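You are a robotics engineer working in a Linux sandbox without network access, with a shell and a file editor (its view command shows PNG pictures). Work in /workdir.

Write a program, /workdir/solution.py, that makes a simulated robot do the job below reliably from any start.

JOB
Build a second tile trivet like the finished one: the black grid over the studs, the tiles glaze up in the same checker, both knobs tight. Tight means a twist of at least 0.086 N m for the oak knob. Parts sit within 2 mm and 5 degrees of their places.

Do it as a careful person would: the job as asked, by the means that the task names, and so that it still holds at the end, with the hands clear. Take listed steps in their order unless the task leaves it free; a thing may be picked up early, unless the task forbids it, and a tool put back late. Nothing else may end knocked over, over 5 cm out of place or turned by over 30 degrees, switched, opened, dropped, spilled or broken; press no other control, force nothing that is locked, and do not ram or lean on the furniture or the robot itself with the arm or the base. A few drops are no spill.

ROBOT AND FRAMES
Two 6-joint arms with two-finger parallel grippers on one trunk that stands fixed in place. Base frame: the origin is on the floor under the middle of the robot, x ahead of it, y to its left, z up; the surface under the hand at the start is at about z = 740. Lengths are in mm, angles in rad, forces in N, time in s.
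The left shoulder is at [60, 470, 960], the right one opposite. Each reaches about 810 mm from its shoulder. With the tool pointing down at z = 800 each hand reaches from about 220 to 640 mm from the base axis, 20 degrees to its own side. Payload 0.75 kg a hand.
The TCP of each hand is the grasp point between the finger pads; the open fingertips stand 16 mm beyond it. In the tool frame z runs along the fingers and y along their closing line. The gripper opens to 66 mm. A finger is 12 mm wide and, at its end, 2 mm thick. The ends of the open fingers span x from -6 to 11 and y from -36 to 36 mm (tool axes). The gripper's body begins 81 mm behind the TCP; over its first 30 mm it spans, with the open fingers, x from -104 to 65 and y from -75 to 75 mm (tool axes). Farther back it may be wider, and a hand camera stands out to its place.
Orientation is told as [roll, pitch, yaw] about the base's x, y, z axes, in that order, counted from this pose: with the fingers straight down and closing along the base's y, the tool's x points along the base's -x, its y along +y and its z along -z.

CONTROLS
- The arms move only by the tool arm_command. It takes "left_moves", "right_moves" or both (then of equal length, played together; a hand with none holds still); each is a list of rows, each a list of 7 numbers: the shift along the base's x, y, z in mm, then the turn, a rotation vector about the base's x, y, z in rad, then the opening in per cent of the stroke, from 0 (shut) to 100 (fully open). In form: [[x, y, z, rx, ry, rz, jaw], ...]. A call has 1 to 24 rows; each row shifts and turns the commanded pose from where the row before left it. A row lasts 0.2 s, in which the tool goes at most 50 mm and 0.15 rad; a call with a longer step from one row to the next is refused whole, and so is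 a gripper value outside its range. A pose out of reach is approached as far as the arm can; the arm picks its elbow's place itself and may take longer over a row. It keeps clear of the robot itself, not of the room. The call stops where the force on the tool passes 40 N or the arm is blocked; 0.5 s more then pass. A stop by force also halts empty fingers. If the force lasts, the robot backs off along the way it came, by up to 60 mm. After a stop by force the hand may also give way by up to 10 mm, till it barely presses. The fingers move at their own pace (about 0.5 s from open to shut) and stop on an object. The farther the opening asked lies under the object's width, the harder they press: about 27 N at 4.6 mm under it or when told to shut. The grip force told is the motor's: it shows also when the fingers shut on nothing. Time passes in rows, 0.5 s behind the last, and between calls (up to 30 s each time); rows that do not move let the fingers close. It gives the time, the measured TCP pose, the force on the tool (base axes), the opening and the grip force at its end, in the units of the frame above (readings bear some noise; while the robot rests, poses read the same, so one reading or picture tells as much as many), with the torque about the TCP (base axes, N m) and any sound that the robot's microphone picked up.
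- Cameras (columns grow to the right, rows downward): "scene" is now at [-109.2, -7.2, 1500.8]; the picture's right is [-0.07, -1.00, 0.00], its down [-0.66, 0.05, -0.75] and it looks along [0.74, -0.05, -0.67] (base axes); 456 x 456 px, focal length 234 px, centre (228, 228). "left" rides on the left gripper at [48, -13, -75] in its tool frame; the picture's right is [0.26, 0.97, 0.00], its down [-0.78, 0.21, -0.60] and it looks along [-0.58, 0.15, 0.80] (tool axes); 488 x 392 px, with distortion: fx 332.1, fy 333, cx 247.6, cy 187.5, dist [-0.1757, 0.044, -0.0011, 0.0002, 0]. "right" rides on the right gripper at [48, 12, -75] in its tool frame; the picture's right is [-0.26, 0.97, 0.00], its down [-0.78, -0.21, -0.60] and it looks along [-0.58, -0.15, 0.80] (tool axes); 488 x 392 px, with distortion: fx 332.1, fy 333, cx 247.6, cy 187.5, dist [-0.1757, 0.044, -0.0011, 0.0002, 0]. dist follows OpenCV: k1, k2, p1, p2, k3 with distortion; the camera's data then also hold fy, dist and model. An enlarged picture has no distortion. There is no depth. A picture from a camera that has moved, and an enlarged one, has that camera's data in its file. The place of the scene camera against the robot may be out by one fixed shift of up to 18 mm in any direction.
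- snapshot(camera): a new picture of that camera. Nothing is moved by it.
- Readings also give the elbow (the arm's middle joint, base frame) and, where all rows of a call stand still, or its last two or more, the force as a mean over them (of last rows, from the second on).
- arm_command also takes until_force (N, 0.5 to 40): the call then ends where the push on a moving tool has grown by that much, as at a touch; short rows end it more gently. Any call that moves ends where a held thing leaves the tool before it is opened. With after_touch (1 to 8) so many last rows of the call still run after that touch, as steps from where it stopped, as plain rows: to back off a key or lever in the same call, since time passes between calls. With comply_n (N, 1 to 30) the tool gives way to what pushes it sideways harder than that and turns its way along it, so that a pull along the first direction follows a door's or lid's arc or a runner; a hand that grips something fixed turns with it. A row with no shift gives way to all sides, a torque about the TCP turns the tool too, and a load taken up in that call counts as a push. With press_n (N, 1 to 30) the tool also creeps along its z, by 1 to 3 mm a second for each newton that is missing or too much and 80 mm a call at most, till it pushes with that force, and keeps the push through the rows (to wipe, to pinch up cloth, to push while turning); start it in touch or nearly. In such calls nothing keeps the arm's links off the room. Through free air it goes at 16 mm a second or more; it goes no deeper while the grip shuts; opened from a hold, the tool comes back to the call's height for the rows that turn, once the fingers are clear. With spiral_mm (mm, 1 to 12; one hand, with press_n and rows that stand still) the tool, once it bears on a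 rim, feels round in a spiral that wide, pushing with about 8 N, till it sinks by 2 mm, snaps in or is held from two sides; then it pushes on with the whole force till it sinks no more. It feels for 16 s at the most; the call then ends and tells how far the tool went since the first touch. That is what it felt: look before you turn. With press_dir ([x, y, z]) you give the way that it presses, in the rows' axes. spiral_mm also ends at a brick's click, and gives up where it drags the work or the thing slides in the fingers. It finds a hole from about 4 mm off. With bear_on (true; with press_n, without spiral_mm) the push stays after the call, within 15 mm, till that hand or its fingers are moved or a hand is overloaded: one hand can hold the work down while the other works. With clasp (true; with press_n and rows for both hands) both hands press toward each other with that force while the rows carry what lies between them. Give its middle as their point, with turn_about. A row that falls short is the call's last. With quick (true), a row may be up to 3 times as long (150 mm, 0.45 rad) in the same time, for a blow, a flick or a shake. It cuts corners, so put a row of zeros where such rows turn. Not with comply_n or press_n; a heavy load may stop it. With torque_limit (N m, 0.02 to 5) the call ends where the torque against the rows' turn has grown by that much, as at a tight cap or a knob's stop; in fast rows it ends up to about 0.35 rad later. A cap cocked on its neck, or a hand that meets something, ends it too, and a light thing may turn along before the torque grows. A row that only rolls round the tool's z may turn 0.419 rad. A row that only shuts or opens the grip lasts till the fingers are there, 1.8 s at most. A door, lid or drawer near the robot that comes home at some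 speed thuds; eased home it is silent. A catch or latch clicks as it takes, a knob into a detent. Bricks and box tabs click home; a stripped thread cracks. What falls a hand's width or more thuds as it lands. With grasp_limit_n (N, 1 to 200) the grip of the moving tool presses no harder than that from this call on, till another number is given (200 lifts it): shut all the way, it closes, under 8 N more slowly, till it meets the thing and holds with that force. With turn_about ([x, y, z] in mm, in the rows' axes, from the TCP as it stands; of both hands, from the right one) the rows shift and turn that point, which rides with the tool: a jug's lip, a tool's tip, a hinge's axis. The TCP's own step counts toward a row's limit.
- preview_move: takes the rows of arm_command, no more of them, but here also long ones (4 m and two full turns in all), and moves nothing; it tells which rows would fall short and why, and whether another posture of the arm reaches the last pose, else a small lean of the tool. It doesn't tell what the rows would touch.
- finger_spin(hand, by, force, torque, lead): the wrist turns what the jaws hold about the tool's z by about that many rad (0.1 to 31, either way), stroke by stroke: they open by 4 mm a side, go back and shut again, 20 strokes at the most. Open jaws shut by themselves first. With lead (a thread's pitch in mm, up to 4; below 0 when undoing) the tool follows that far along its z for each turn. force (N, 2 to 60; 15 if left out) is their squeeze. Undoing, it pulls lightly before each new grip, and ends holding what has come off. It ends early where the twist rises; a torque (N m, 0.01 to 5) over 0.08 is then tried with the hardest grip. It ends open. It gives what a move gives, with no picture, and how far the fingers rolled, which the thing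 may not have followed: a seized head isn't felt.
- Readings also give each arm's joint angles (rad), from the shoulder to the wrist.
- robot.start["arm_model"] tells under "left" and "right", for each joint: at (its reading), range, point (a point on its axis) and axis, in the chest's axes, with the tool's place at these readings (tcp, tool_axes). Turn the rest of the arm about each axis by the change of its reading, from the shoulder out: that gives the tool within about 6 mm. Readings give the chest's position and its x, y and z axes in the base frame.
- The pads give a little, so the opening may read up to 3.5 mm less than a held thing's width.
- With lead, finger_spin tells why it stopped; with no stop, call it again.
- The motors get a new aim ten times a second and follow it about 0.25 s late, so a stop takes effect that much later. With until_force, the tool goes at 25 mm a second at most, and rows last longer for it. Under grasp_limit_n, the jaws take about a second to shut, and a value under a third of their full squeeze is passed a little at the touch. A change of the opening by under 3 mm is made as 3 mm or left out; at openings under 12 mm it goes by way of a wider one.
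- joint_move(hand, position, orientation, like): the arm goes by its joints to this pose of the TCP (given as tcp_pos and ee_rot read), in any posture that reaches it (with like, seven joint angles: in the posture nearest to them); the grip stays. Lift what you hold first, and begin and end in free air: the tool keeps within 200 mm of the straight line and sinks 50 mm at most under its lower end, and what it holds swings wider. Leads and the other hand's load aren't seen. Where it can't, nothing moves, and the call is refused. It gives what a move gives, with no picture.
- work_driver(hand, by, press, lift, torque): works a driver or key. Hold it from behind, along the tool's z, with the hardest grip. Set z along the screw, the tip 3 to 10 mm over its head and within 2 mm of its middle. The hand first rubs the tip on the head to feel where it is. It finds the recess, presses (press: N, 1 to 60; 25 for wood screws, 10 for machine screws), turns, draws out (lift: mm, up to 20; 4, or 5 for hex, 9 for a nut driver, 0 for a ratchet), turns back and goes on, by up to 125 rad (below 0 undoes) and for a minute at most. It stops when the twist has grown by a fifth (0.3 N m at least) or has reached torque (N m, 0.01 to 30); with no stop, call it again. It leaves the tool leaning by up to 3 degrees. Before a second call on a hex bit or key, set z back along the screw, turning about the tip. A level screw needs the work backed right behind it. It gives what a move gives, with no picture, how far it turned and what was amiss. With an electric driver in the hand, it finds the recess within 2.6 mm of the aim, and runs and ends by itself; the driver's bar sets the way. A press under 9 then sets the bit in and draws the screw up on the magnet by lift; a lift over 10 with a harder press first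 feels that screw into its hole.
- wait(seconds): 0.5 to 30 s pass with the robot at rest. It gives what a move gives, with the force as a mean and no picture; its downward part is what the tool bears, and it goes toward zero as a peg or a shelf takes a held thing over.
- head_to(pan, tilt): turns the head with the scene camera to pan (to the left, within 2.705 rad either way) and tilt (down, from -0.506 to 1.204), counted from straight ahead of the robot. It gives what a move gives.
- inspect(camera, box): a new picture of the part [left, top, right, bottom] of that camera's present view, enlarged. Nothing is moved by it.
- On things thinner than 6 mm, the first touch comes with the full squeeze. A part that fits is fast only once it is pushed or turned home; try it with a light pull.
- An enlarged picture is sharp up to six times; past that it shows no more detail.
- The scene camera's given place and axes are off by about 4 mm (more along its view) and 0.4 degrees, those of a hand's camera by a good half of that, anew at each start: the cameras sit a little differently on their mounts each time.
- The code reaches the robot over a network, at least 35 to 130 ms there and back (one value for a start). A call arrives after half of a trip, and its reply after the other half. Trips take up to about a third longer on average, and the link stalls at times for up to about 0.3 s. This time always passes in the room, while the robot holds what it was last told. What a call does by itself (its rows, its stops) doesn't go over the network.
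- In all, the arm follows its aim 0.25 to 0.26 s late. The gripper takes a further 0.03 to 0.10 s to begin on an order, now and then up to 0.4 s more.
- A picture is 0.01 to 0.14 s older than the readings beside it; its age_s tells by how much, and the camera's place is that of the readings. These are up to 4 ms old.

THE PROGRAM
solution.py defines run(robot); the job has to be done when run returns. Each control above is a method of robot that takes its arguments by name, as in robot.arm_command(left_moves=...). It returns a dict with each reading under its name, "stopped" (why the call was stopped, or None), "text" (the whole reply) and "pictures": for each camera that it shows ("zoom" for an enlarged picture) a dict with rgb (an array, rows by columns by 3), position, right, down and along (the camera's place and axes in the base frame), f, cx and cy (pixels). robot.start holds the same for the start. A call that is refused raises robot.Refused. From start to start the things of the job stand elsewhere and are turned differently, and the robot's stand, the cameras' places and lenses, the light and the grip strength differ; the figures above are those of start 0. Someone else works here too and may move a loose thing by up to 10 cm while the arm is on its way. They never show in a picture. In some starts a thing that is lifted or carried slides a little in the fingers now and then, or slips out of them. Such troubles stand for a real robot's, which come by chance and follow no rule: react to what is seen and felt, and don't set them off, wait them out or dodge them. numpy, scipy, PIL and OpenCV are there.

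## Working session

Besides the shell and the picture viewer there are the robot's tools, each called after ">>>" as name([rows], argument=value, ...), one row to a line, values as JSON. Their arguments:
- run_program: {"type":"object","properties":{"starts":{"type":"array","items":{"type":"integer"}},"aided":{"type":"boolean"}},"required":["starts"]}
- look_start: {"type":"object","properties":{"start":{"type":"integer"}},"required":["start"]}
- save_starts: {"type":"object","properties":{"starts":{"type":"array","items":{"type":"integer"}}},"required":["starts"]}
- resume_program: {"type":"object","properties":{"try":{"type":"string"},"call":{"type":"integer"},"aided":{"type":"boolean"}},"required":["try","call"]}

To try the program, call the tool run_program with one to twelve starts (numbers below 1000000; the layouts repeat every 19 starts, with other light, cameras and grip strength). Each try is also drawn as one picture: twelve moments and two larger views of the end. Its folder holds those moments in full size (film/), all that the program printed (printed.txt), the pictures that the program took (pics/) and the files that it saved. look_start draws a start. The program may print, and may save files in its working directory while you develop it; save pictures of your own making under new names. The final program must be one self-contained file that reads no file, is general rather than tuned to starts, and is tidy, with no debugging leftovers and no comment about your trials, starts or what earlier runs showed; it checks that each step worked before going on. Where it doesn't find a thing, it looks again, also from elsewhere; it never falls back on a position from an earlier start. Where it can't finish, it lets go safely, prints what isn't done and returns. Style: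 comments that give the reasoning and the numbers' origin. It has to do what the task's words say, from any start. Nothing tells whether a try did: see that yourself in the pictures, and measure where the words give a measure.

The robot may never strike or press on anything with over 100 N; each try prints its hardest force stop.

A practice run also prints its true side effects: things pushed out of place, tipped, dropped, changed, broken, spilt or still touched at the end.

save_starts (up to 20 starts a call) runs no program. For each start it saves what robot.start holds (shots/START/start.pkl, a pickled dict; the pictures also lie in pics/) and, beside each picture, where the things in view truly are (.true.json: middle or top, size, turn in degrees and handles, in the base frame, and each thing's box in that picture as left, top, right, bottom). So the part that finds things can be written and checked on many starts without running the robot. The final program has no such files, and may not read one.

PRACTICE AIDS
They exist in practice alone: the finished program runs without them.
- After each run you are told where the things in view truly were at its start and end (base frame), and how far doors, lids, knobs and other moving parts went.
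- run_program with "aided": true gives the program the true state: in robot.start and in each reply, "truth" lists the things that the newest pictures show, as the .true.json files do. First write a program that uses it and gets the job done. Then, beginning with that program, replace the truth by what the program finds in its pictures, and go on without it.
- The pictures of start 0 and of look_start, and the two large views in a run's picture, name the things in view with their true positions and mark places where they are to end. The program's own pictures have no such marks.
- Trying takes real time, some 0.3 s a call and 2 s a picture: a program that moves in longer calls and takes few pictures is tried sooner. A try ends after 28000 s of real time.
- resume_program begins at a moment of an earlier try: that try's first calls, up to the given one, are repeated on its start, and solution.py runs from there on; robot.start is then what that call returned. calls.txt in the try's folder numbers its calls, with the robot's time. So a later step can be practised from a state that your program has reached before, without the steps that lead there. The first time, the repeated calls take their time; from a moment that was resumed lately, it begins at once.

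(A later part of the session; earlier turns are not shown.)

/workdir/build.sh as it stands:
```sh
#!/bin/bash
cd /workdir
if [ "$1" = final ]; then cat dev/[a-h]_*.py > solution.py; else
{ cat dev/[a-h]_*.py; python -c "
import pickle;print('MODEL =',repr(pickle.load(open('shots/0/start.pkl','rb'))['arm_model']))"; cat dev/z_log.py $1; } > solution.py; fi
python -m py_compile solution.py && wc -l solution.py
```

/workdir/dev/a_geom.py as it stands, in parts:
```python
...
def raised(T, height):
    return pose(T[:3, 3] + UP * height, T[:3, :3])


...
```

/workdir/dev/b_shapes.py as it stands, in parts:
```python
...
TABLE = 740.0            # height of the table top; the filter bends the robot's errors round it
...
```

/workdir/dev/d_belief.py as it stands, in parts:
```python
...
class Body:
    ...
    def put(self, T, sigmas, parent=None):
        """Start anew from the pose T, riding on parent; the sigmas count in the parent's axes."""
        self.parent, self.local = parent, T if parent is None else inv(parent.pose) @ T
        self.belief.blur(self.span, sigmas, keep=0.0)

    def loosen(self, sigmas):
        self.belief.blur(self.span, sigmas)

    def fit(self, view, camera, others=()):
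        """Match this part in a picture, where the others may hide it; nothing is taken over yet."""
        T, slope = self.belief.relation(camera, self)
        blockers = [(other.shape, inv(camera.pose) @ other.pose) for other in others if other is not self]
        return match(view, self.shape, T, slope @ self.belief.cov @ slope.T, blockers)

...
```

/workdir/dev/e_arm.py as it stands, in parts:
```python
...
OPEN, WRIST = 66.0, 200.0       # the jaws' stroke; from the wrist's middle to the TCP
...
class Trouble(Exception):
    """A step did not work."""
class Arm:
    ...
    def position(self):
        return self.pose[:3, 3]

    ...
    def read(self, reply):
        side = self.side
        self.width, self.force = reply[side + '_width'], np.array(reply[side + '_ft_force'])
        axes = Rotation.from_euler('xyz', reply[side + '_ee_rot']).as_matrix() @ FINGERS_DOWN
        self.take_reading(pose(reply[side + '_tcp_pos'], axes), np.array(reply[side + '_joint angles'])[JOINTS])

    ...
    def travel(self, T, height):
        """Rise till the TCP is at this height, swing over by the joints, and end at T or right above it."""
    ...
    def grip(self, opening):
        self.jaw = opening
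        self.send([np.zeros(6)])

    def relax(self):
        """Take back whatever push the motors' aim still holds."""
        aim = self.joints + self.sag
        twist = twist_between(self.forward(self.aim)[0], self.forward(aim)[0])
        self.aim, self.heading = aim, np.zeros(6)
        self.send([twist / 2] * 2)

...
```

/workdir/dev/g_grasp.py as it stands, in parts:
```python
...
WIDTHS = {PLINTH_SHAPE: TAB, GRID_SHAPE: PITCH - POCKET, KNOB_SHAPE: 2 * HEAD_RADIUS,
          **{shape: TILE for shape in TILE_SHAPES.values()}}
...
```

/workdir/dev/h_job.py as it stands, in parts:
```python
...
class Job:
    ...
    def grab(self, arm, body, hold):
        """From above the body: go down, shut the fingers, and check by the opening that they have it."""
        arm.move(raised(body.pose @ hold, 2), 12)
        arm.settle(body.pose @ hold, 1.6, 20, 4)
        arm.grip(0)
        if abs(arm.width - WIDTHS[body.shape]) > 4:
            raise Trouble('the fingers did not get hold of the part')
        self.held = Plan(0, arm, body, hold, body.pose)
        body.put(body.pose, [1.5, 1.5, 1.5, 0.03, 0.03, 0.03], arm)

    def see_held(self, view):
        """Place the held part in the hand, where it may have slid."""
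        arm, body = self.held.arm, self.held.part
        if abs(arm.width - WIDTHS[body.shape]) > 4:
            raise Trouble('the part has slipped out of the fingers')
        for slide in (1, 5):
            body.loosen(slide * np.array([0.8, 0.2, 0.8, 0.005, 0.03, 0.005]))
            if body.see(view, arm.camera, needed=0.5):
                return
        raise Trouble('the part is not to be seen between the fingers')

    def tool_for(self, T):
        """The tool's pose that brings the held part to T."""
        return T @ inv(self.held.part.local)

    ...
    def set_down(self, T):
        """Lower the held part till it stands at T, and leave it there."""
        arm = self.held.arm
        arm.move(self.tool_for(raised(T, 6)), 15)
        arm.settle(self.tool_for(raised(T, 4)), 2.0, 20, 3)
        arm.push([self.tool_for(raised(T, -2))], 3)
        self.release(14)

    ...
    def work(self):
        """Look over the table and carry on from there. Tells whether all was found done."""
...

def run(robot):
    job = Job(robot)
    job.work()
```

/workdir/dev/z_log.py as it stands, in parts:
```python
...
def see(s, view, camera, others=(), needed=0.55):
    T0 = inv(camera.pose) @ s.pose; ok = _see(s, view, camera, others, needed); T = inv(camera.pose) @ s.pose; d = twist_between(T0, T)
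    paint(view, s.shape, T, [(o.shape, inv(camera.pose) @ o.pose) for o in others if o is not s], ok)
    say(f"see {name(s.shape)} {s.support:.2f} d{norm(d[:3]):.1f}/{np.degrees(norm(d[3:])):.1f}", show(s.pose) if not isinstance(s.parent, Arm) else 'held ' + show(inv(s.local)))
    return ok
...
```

View /workdir/v/a.png

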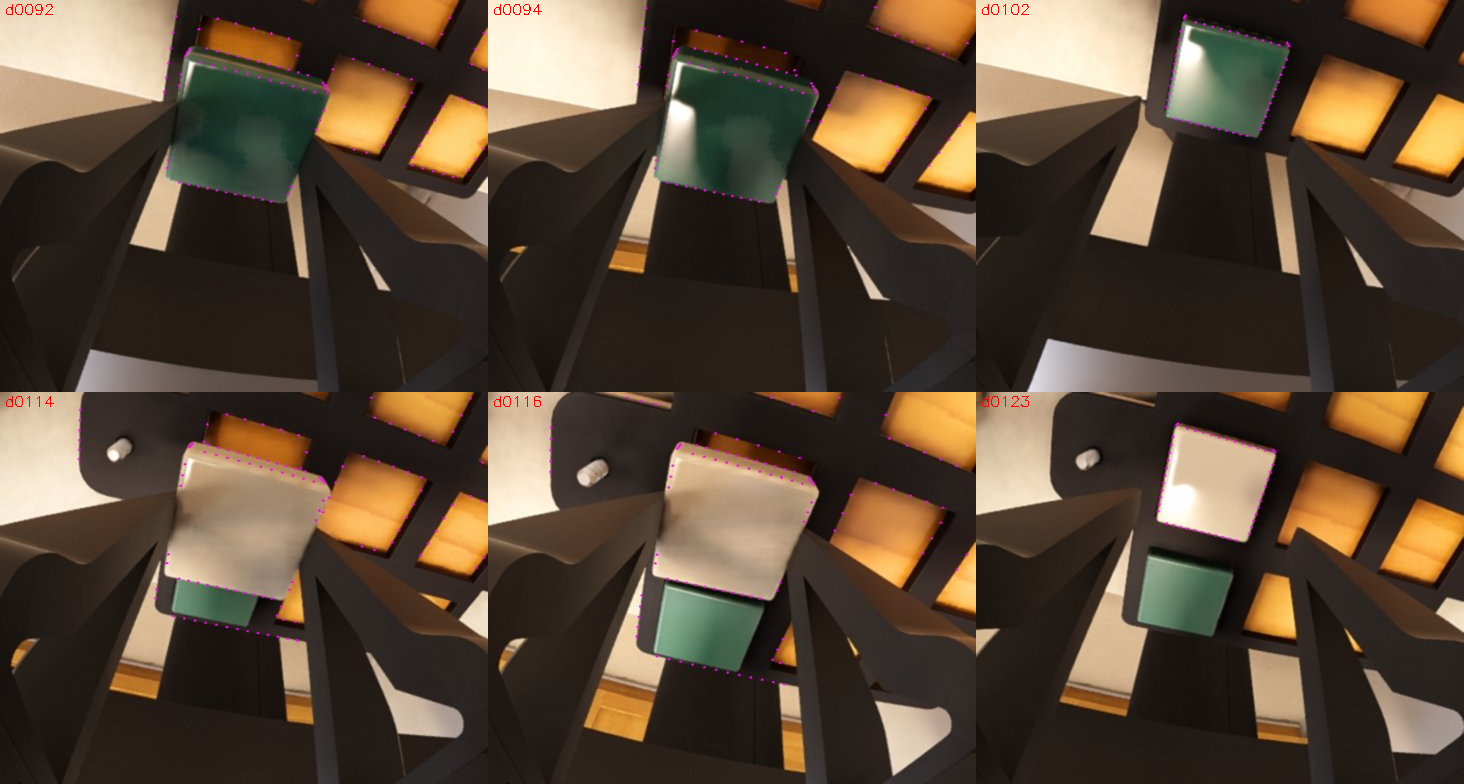

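```bash
cd /workdir && python - <<'E'
s=open('dev/h_job.py').read()
a=s.index('        for slide in (1, 5):'); b=s.index('    def tool_for(')
s=s[:a]+'''        # Seen face-on, a part's tilt shows only weakly: it counts as turned only if that fits clearly better.
        body.loosen([0.8, 0.2, 0.8, 0.003, 0.006, 0.003])
        firm, cov = body.fit(view, arm.camera)[2], self.belief.cov.copy()
        if firm < 0.8:
            body.loosen([4, 0.5, 4, 0.03, 0.15, 0.03])
            if body.fit(view, arm.camera)[2] < firm + 0.1:
                self.belief.cov = cov
        if not body.see(view, arm.camera, needed=0.45):
            raise Trouble('the part is not to be seen between the fingers')

'''+s[b:]
s=s.replace("body.put(body.pose, [1.5, 1.5, 1.5, 0.03, 0.03, 0.03], arm)","body.put(body.pose, [1.0, 1.5, 1.0, 0.02, 0.03 if body is self.grid else 0.012, 0.03], arm)")
a=s.index('def run(robot):')
s=s[:a].rstrip('\n')+'''

    def let_go(self):
        """After a step that failed: put back what is still held, and open the hands."""
        try:
            if self.held:
                arm, body = self.held.arm, self.held.part
                arm.relax()
                if abs(arm.width - WIDTHS[body.shape]) < 4 and body is not self.plinth:
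                    T = self.tool_for(raised(self.held.goal, 30))
                    arm.travel(T, self.tool_for(raised(body.pose, TABLE + 60 - body.position[2]))[2, 3])
                    self.set_down(self.held.goal)
        except (Trouble, self.robot.Refused):
            pass
        if self.held:
            self.held.part.put(self.held.part.pose, np.ones(6))
            self.held = None
        for arm in self.arms:
            if arm.jaw == 0:
                arm.grip(min(OPEN, arm.width + 10))


def run(robot):
    job = Job(robot)
    for _ in range(6):
        try:
            if job.work():
                return
        except (Trouble, robot.Refused) as trouble:
            print('Starting over from a new look:', trouble)
            job.let_go()
'''
open('dev/h_job.py','w').write(s)
E
./build.sh
```

```text
1622 solution.py
```

>>> run_program(starts=[5,2,10])

```text
start 5: the program ran to its end; ended at 520 s after 285 calls; force stops 1, the hardest at 40 N; side effects: none; picture: runs/013_start5/film.png
truly, at the start (base frame, mm): bare oak plinth middle [428.0, 23.0, 758.0], turned 162.0 degrees; black tile grid middle [418.0, -280.0, 764.0], turned -90.0 degrees; green tile middle [341.0, 372.0, 756.0], turned -30.0 degrees; cream tile middle [337.0, 222.0, 755.0], turned -130.0 degrees; green tile middle [372.0, 292.0, 756.0], turned -83.0 degrees; cream tile middle [451.0, 224.0, 756.0], turned -82.0 degrees; green tile middle [440.0, 371.0, 756.0], turned -87.0 degrees; cream tile middle [445.0, 298.0, 756.0], turned -89.0 degrees; green tile middle [519.0, 303.0, 756.0], turned -86.0 degrees; cream tile middle [569.0, 240.0, 753.0], turned -84.0 degrees; green tile middle [514.0, 377.0, 756.0], turned -84.0 degrees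; oak knob middle [296.0, -363.0, 756.0], turned -77.0 degrees; oak knob middle [495.0, -450.0, 756.0], turned 55.0 degrees; grid board middle [418.0, -280.0, 750.0], turned -90.0 degrees; tile board middle [445.0, 298.0, 744.0], turned -86.0 degrees
truly, at the end (base frame, mm): bare oak plinth middle [348.0, 10.0, 758.0], turned 94.0 degrees; black tile grid middle [348.0, 10.0, 762.0], turned 94.0 degrees; green tile middle [334.0, 375.0, 756.0], turned -28.0 degrees; cream tile middle [337.0, 222.0, 755.0], turned -130.0 degrees; green tile middle [286.0, 22.0, 774.0], turned 62.0 degrees; cream tile middle [451.0, 224.0, 756.0], turned -82.0 degrees; green tile middle [288.0, 62.0, 766.0], turned -177.0 degrees; cream tile middle [445.0, 298.0, 756.0], turned -89.0 degrees; green tile middle [330.0, 61.0, 774.0], turned 126.0 degrees; cream tile middle [569.0, 240.0, 753.0], turned -84.0 degrees; green tile middle [287.0, 116.0, 747.0], turned 16.0 degrees; oak knob middle [296.0, -363.0, 756.0], turned -77.0 degrees; oak knob middle [495.0, -450.0, 756.0], turned 55.0 degrees; tile board middle [445.0, 298.0, 744.0], turned -86.0 degrees; blue t-shirt middle [648.0, 604.0, 784.0], its own corners (two of the hem, then the upper outer ends) [[759.0, 608.0, 743.0], [645.0, 605.0, 741.0], [748.0, 675.0, 741.0], [723.0, 545.0, 741.0]], the middle of its top edge [525.0, 636.0, 743.0], 12% lying open; grid board middle [418.0, -280.0, 750.0], turned -90.0 degrees
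Starting over from a new look: a tile did not go into its pocket
Starting over from a new look: a tile did not go into its pocket
Starting over from a new look: a tile did not go into its pocket
Starting over from a new look: a tile did not go into its pocket
Starting over from a new look: a tile did not go into its pocket
Starting over from a new look: the left arm stopped: stopped in row 6 (left hand): the force on the tool passed its limit at 40 N (the readings are from after the stop); the commanded pose is now the measured one
 106   196   TROUBLE a tile did not go into its pocket
 143   264   TROUBLE a tile did not go into its pocket
 174   317   TROUBLE a tile did not go into its pocket
 210   383   TROUBLE a tile did not go into its pocket
 246   449   TROUBLE a tile did not go into its pocket
 275   499   TROUBLE the left arm stopped: stopped in row 6 (left hand): the force on the tool passed its limi
 285   520 cpu 105

start 2: the program ran to its end; ended at 388 s after 142 calls; force stops 0; side effects: none; picture: runs/013_start2/film.png
truly, at the start (base frame, mm): bare oak plinth middle [494.0, -73.0, 758.0], turned -89.0 degrees; black tile grid middle [385.0, -376.0, 764.0], turned -89.0 degrees; green tile middle [355.0, 258.0, 756.0], turned 30.0 degrees; cream tile middle [342.0, 105.0, 755.0], turned 83.0 degrees; green tile middle [380.0, 187.0, 756.0], turned -85.0 degrees; cream tile middle [456.0, 115.0, 756.0], turned -84.0 degrees; green tile middle [452.0, 263.0, 756.0], turned -89.0 degrees; cream tile middle [454.0, 189.0, 756.0], turned -91.0 degrees; green tile middle [528.0, 191.0, 756.0], turned -88.0 degrees; cream tile middle [557.0, 127.0, 756.0], turned 73.0 degrees; green tile middle [526.0, 265.0, 756.0], turned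 -86.0 degrees; oak knob middle [314.0, -509.0, 765.0], turned -89.0 degrees; oak knob middle [477.0, -572.0, 756.0], turned 93.0 degrees; tile board middle [454.0, 189.0, 744.0], turned -88.0 degrees; grid board middle [385.0, -376.0, 750.0], turned -89.0 degrees
truly, at the end (base frame, mm): bare oak plinth middle [344.0, -67.0, 758.0], turned -91.0 degrees; black tile grid middle [344.0, -67.0, 762.0], turned 90.0 degrees; green tile middle [355.0, 258.0, 756.0], turned 30.0 degrees; cream tile middle [342.0, 105.0, 755.0], turned 83.0 degrees; green tile middle [380.0, 187.0, 756.0], turned -85.0 degrees; cream tile middle [456.0, 115.0, 756.0], turned -84.0 degrees; green tile middle [452.0, 263.0, 756.0], turned -89.0 degrees; cream tile middle [454.0, 189.0, 756.0], turned -91.0 degrees; green tile middle [528.0, 191.0, 756.0], turned -88.0 degrees; cream tile middle [557.0, 127.0, 756.0], turned 73.0 degrees; green tile middle [526.0, 265.0, 756.0], turned -86.0 degrees; oak knob middle [314.0, -509.0, 765.0], turned -89.0 degrees; oak knob middle [477.0, -572.0, 756.0], turned 93.0 degrees; tile board middle [454.0, 189.0, 744.0], turned -88.0 degrees; grid board middle [385.0, -376.0, 750.0], turned -89.0 degrees
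Starting over from a new look: the left arm does not reach
Starting over from a new look: the left arm does not reach
Starting over from a new look: the left arm does not reach
Starting over from a new look: the left arm does not reach
Starting over from a new look: the left arm does not reach
Starting over from a new look: the left arm does not reach
  82   195   TROUBLE the left arm does not reach
  94   235   TROUBLE the left arm does not reach
 106   272   TROUBLE the left arm does not reach
 118   310   TROUBLE the left arm does not reach
 130   349   TROUBLE the left arm does not reach
 142   388   TROUBLE the left arm does not reach
 142   388 cpu 227

start 10: the program ran to its end; ended at 180 s after 103 calls; force stops 0; side effects: none; picture: runs/013_start10/film.png
truly, at the start (base frame, mm): bare oak plinth middle [470.0, 74.0, 758.0], turned -2.0 degrees; black tile grid middle [416.0, -195.0, 764.0], turned -87.0 degrees; green tile middle [388.0, 436.0, 756.0], turned -100.0 degrees; cream tile middle [329.0, 298.0, 754.0], turned -82.0 degrees; green tile middle [381.0, 363.0, 756.0], turned -93.0 degrees; cream tile middle [447.0, 281.0, 756.0], turned -92.0 degrees; green tile middle [462.0, 429.0, 756.0], turned -97.0 degrees; cream tile middle [454.0, 355.0, 756.0], turned -99.0 degrees; green tile middle [528.0, 347.0, 756.0], turned -96.0 degrees; cream tile middle [561.0, 271.0, 755.0], turned 66.0 degrees; green tile middle [535.0, 421.0, 756.0], turned -94.0 degrees; oak knob middle [350.0, -330.0, 765.0], turned -87.0 degrees; oak knob middle [333.0, -422.0, 756.0], turned 35.0 degrees; tile board middle [454.0, 355.0, 744.0], turned -96.0 degrees; grid board middle [416.0, -195.0, 750.0], turned -87.0 degrees
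truly, at the end (base frame, mm): bare oak plinth middle [351.0, 93.0, 758.0], turned -89.0 degrees; black tile grid middle [416.0, -195.0, 764.0], turned -87.0 degrees; green tile middle [388.0, 436.0, 756.0], turned -100.0 degrees; cream tile middle [329.0, 298.0, 754.0], turned -82.0 degrees; green tile middle [381.0, 363.0, 756.0], turned -93.0 degrees; cream tile middle [447.0, 281.0, 756.0], turned -92.0 degrees; green tile middle [462.0, 429.0, 756.0], turned -97.0 degrees; cream tile middle [454.0, 355.0, 756.0], turned -99.0 degrees; green tile middle [528.0, 347.0, 756.0], turned -96.0 degrees; cream tile middle [561.0, 271.0, 755.0], turned 66.0 degrees; green tile middle [535.0, 421.0, 756.0], turned -94.0 degrees; oak knob middle [350.0, -330.0, 765.0], turned -87.0 degrees; oak knob middle [333.0, -422.0, 756.0], turned 35.0 degrees; grid board middle [416.0, -195.0, 750.0], turned -87.0 degrees; tile board middle [454.0, 355.0, 744.0], turned -96.0 degrees
Starting over from a new look: the right arm does not reach
Starting over from a new look: the right arm does not reach
Starting over from a new look: the right arm does not reach
Starting over from a new look: the right arm does not reach
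Starting over from a new look: the right arm does not reach
Starting over from a new look: the right arm does not reach
  43    77   TROUBLE the right arm does not reach
  55    96   TROUBLE the right arm does not reach
  67   116   TROUBLE the right arm does not reach
  79   136   TROUBLE the right arm does not reach
  91   157   TROUBLE the right arm does not reach
 103   180   TROUBLE the right arm does not reach
 103   180 cpu 77
```

```bash
cd /workdir && grep -n -A44 'set_tile' runs/013_start5/log.txt | head -62 | cut -d- -f2- | cut -c1-250; tail -12 runs/013_start2/log.txt | cut -c1-150; tail -8 runs/013_start10/log.txt | cut -c1-150
```

```text
54:  84   148 set_tile (1, 1)
  85   164   travel: left miss[-1.6 -0.8  0.7] [ 0.   0.3 -0. ] F[-9.  2.  1.]
  86   164   stance green 0.82 off[-4.9 -6.6  1.4] [443.2 371.5 747.9] yaw2.6 tilt0.1
  87   169   travel: left miss[ 0.3  0.4 -1.8] [0.1 0.1 0.2] F[ 8. -2. -5.]
  89   171   see green 0.92 d1.2/0.5 [442.8 371.3 748.6] yaw-87.0 tilt0.1
  89   171   grab left green tilt-0 q[ 0.25  0.46  1.87  0.01  0.86 -1.22]
  91   173     settle: True miss[0.  0.3 0.4] [ 0.  -0.1  0.1] F[-7.  1.  4.]
  92   174     grip: 0 -> 39.0
  94   181   travel: left miss[-0.7 -0.7 -0.6] [-0.4 -0.3 -0. ] F[-6. 10.  0.]
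  95   181   see green 0.96 d1.8/1.9 held [ 2.3  0.2 21.9] yaw179.8 tilt178.2
  95   181   see grid 0.93 d2.5/0.2 [352.5  10.  760.1] yaw93.9 tilt0.1
  97   183   see green 0.94 d0.0/0.3 held [ 2.2  0.3 21.9] yaw179.7 tilt177.9
  97   183   see grid 0.95 d0.2/0.1 [352.5  10.  760.1] yaw93.9 tilt0.1
 100   186   settle: True miss[-0.8  0.4 -1.6] [ 0.1  0.3 -0.1] F[-0.  1. -6.]
 102   194   push: miss[ 0.3 -4.9  8. ] [-1.2 -0.5 -0.1] F[-6. 10.  7.]
 102   194   release at [294.5  58.8 765.9] yaw-176.2 tilt1.3
 103   194     grip: 48 -> 48.0
 105   196   see grid 0.81 d0.4/0.2 [352.1  10.4 760.1] yaw94.0 tilt0.1
 106   196   stance green 0.95 off[ 0.3 -3.   3.8] [293.4  58.6 763.9] yaw6.1 tilt10.6
 106   196   TROUBLE a tile did not go into its pocket
 106   196 take_stock 
 116   200   see grid 0.96 d2.6/1.7 [350.3   8.6 761.8] yaw93.7 tilt0.1
 116   200   see plinth 1.00 d1.6/0.1 [351.7   8.6 740.1] yaw93.8 tilt0.1
 116   200 take_stock: edge 254.0 on True filled 0 loose c[344 226 745]1.00 c[453 302 745]0.99 c[456 226 748]0.95 c[570 242 745]0.88 g[349 377 747]0.88 g[523 382 747]0.84 g[527 309 747]0.77 k[ 497 -453  738]0.95 k[ 298 -366  738]0.94 g[295  60 758]0.
78: 116   200 set_tile (1, 1)
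 118   219   travel: left miss[-2.   1.9 -0. ] [0.1 0.4 0.3] F[-11.   3.   2.]
 119   219   stance green 0.94 off[-4.7 -8.7 -1.3] [517.6 372.1 745.4] yaw3.8 tilt12.6
 121   228   travel: left miss[ 0.6 -0.8 -1.2] [ 0.2 -0.3 -0.5] F[-9.  1.  1.]
 123   229   see green 0.77 d4.8/5.7 [515.9 375.1 747.3] yaw97.0 tilt7.8
 123   229   grab left green tilt-7 q[0.1  0.69 1.48 0.25 1.1  1.67]
 124   231     settle: True miss[ 0.  -0.6  1.4] [-0.1  0.   0.1] F[ 2. -1.  2.]
 125   233     grip: 0 -> 39.0
 128   245   travel: left miss[2.4 0.1 2.2] [-0.  -0.2  0.2] F[-3.  6.  2.]
 129   245   see green 0.62 d0.5/1.0 held [ 2.7  0.1 22.7] yaw-179.5 tilt179.0
 129   245   see grid 0.93 d1.8/0.3 [351.9   9.1 760.1] yaw94.0 tilt0.1
 131   247   see green 0.84 d2.5/1.4 held [ 4.9 -0.3 20.8] yaw-179.8 tilt178.4
 131   247   see grid 0.72 d0.3/0.1 [351.9   9.2 760.1] yaw94.0 tilt0.1
 137   253   settle: False miss[ 1.9 -1.6  3.9] [-0.4 -0.4  0.2] F[-1.  5. 22.]
 139   261   push: miss[ 0.7 -5.5 10.6] [-0.8 -0.4  0.1] F[-5. 10. 34.]
 139   261   release at [294.1  57.3 768.6] yaw-175.9 tilt0.9
 140   262     grip: 48 -> 48.0
 142   264   see grid 0.67 d1.1/0.3 [351.5   9.7 760.1] yaw93.7 tilt0.1
 143   264   stance green 0.91 off[-0.1 -0.5 -0.6] [290.4  62.  759.6] yaw92.3 tilt12.7
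 143   264   TROUBLE a tile did not go into its pocket
 143   264 take_stock 
 153   268   see grid 0.97 d1.8/1.6 [349.2   8.5 761.8] yaw93.6 tilt0.0
 153   268   see plinth 1.00 d2.4/0.3 [351.5   8.7 740.1] yaw93.8 tilt0.0
 153   268 take_stock: edge 252.0 on True filled 0 loose c[344 225 746]1.00 g[288 115 744]0.99 c[456 225 748]0.96 c[453 301 745]0.96 c[570 241 745]0.86 g[347 376 747]0.84 g[528 306 746]0.76 g[379 296 745]0.71 k[ 496 -453  738]0.95 k[ 297 -366  738]0.
102: 153   268 set_tile (1, 1)
 155   286   travel: left miss[-1.3  0.1  0.3] [ 0.  -0.   0.1] F[ 2. -0.  5.]
 156   286   stance green 0.89 off[-2.4 -4.2  1.6] [378.4 291.7 747.3] yaw7.4 tilt18.2
 158   289   see green 0.61 d3.8/6.5 [375.8 291.5 749.3] yaw7.3 tilt11.9
 158   289   grab left green tilt-8 q[0.49 0.39 2.   0.04 0.8  0.65]
 160   291     settle: True miss[-0.2  0.2  0.7] [-0.1  0.2  0.1] F[ 2. -2.  3.]
 161   293     grip: 0 -> 39.0
 164   303   travel: left miss[-0.5  1.3  0.8] [0.2 0.2 0.4] F[-4.  8.  1.]
 165   303   see green 0.91 d7.4/6.7 held [ 4.6 -1.6 28.1] yaw-179.4 tilt166.9
 165   303   see grid 0.97 d2.0/0.2 [351.7   9.3 760. ] yaw93.6 tilt0.1
 167   305   see green 0.82 d2.6/4.7 held [ 5.4 -2.7 29.8] yaw-178.2 tilt162.5
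 167   305   see grid 0.82 d0.4/0.1 [351.7   9.4 760.1] yaw93.7 tilt0.1
 168   307   settle: True miss[ 0.3 -0.4  1. ] [0. 0. 0.] F[  5. -10.  -2.]
 170   315   push: miss[ 3.  -7.7  9.4] [-1.4 -0.7 -0.6] F[-4.  7. 12.]
 129   349   travel: left miss[-1.3 -1.  -2.7] [-0.  -0.1 -0.1] F[-4. 10. -2.]
 130   349   see grid 1.00 d0.8/0.1 [348.6 -68.3 760.1] yaw89.2 tilt0.1
 130   349   TROUBLE the left arm does not reach
 130   349 take_stock 
 139   351   see grid 1.00 d0.5/1.4 [346.5 -68.  760.9] yaw89.4 tilt0.0
 139   351   see plinth 1.00 d1.9/0.4 [348.2 -68.  740.1] yaw89.1 tilt0.1
 139   351 take_stock: edge 256.0 on True filled 0 loose c[462 115 749]1.00 c[565 127 747]0.97 g[362 259 747]0.94 c[355 108 741]0.91 g[539 192 745]0.9
 139   351 set_tile (1, 1)
 141   388   travel: left miss[ 0.1  0.6 -1.6] [ 0.4  0.  -0.2] F[-5. 11. -1.]
 142   388   see grid 1.00 d0.5/0.1 [348.3 -68.1 760.1] yaw89.1 tilt0.1
 142   388   TROUBLE the left arm does not reach
 142   388 cpu 227
 100   159   see plinth 0.91 d1.0/0.7 [349.   98.  739.9] yaw91.3 tilt0.1
 100   159   see grid 0.99 d1.7/0.6 [ 411.5 -190.2  761.3] yaw92.6 tilt0.1
 100   159 take_stock: edge 248.0 on False filled 0 loose c[456 362 747]1.00 c[447 288 748]0.97 c[332 305 743]0.96 g[391 445 745]0.94 g[383 371 745]0.
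 100   159 lay_grid 
 102   180   travel: right miss[-1.2  0.6 -2.3] [ 0.   0.1 -0. ] F[ -5. -12.  -3.]
 103   180   see plinth 0.99 d0.4/0.1 [349.  98. 740.] yaw91.2 tilt0.1
 103   180   TROUBLE the right arm does not reach
 103   180 cpu 77
```

```bash
cd /workdir && python - <<'E'
import cv2,numpy as np
r='runs/013_start5/'
a=[cv2.imread(r+f'd0{n}.jpg')[:280,60:400] for n in ('086','119','123','156','158','165','129','131')]
s=cv2.imread(r+'d0116.jpg'); print(s.shape); cv2.imwrite('v/b.png',s)
cv2.imwrite('v/a.png',np.vstack([np.hstack(a[:4]),np.hstack(a[4:])]))
E
```

```text
(912, 1824, 3)
```

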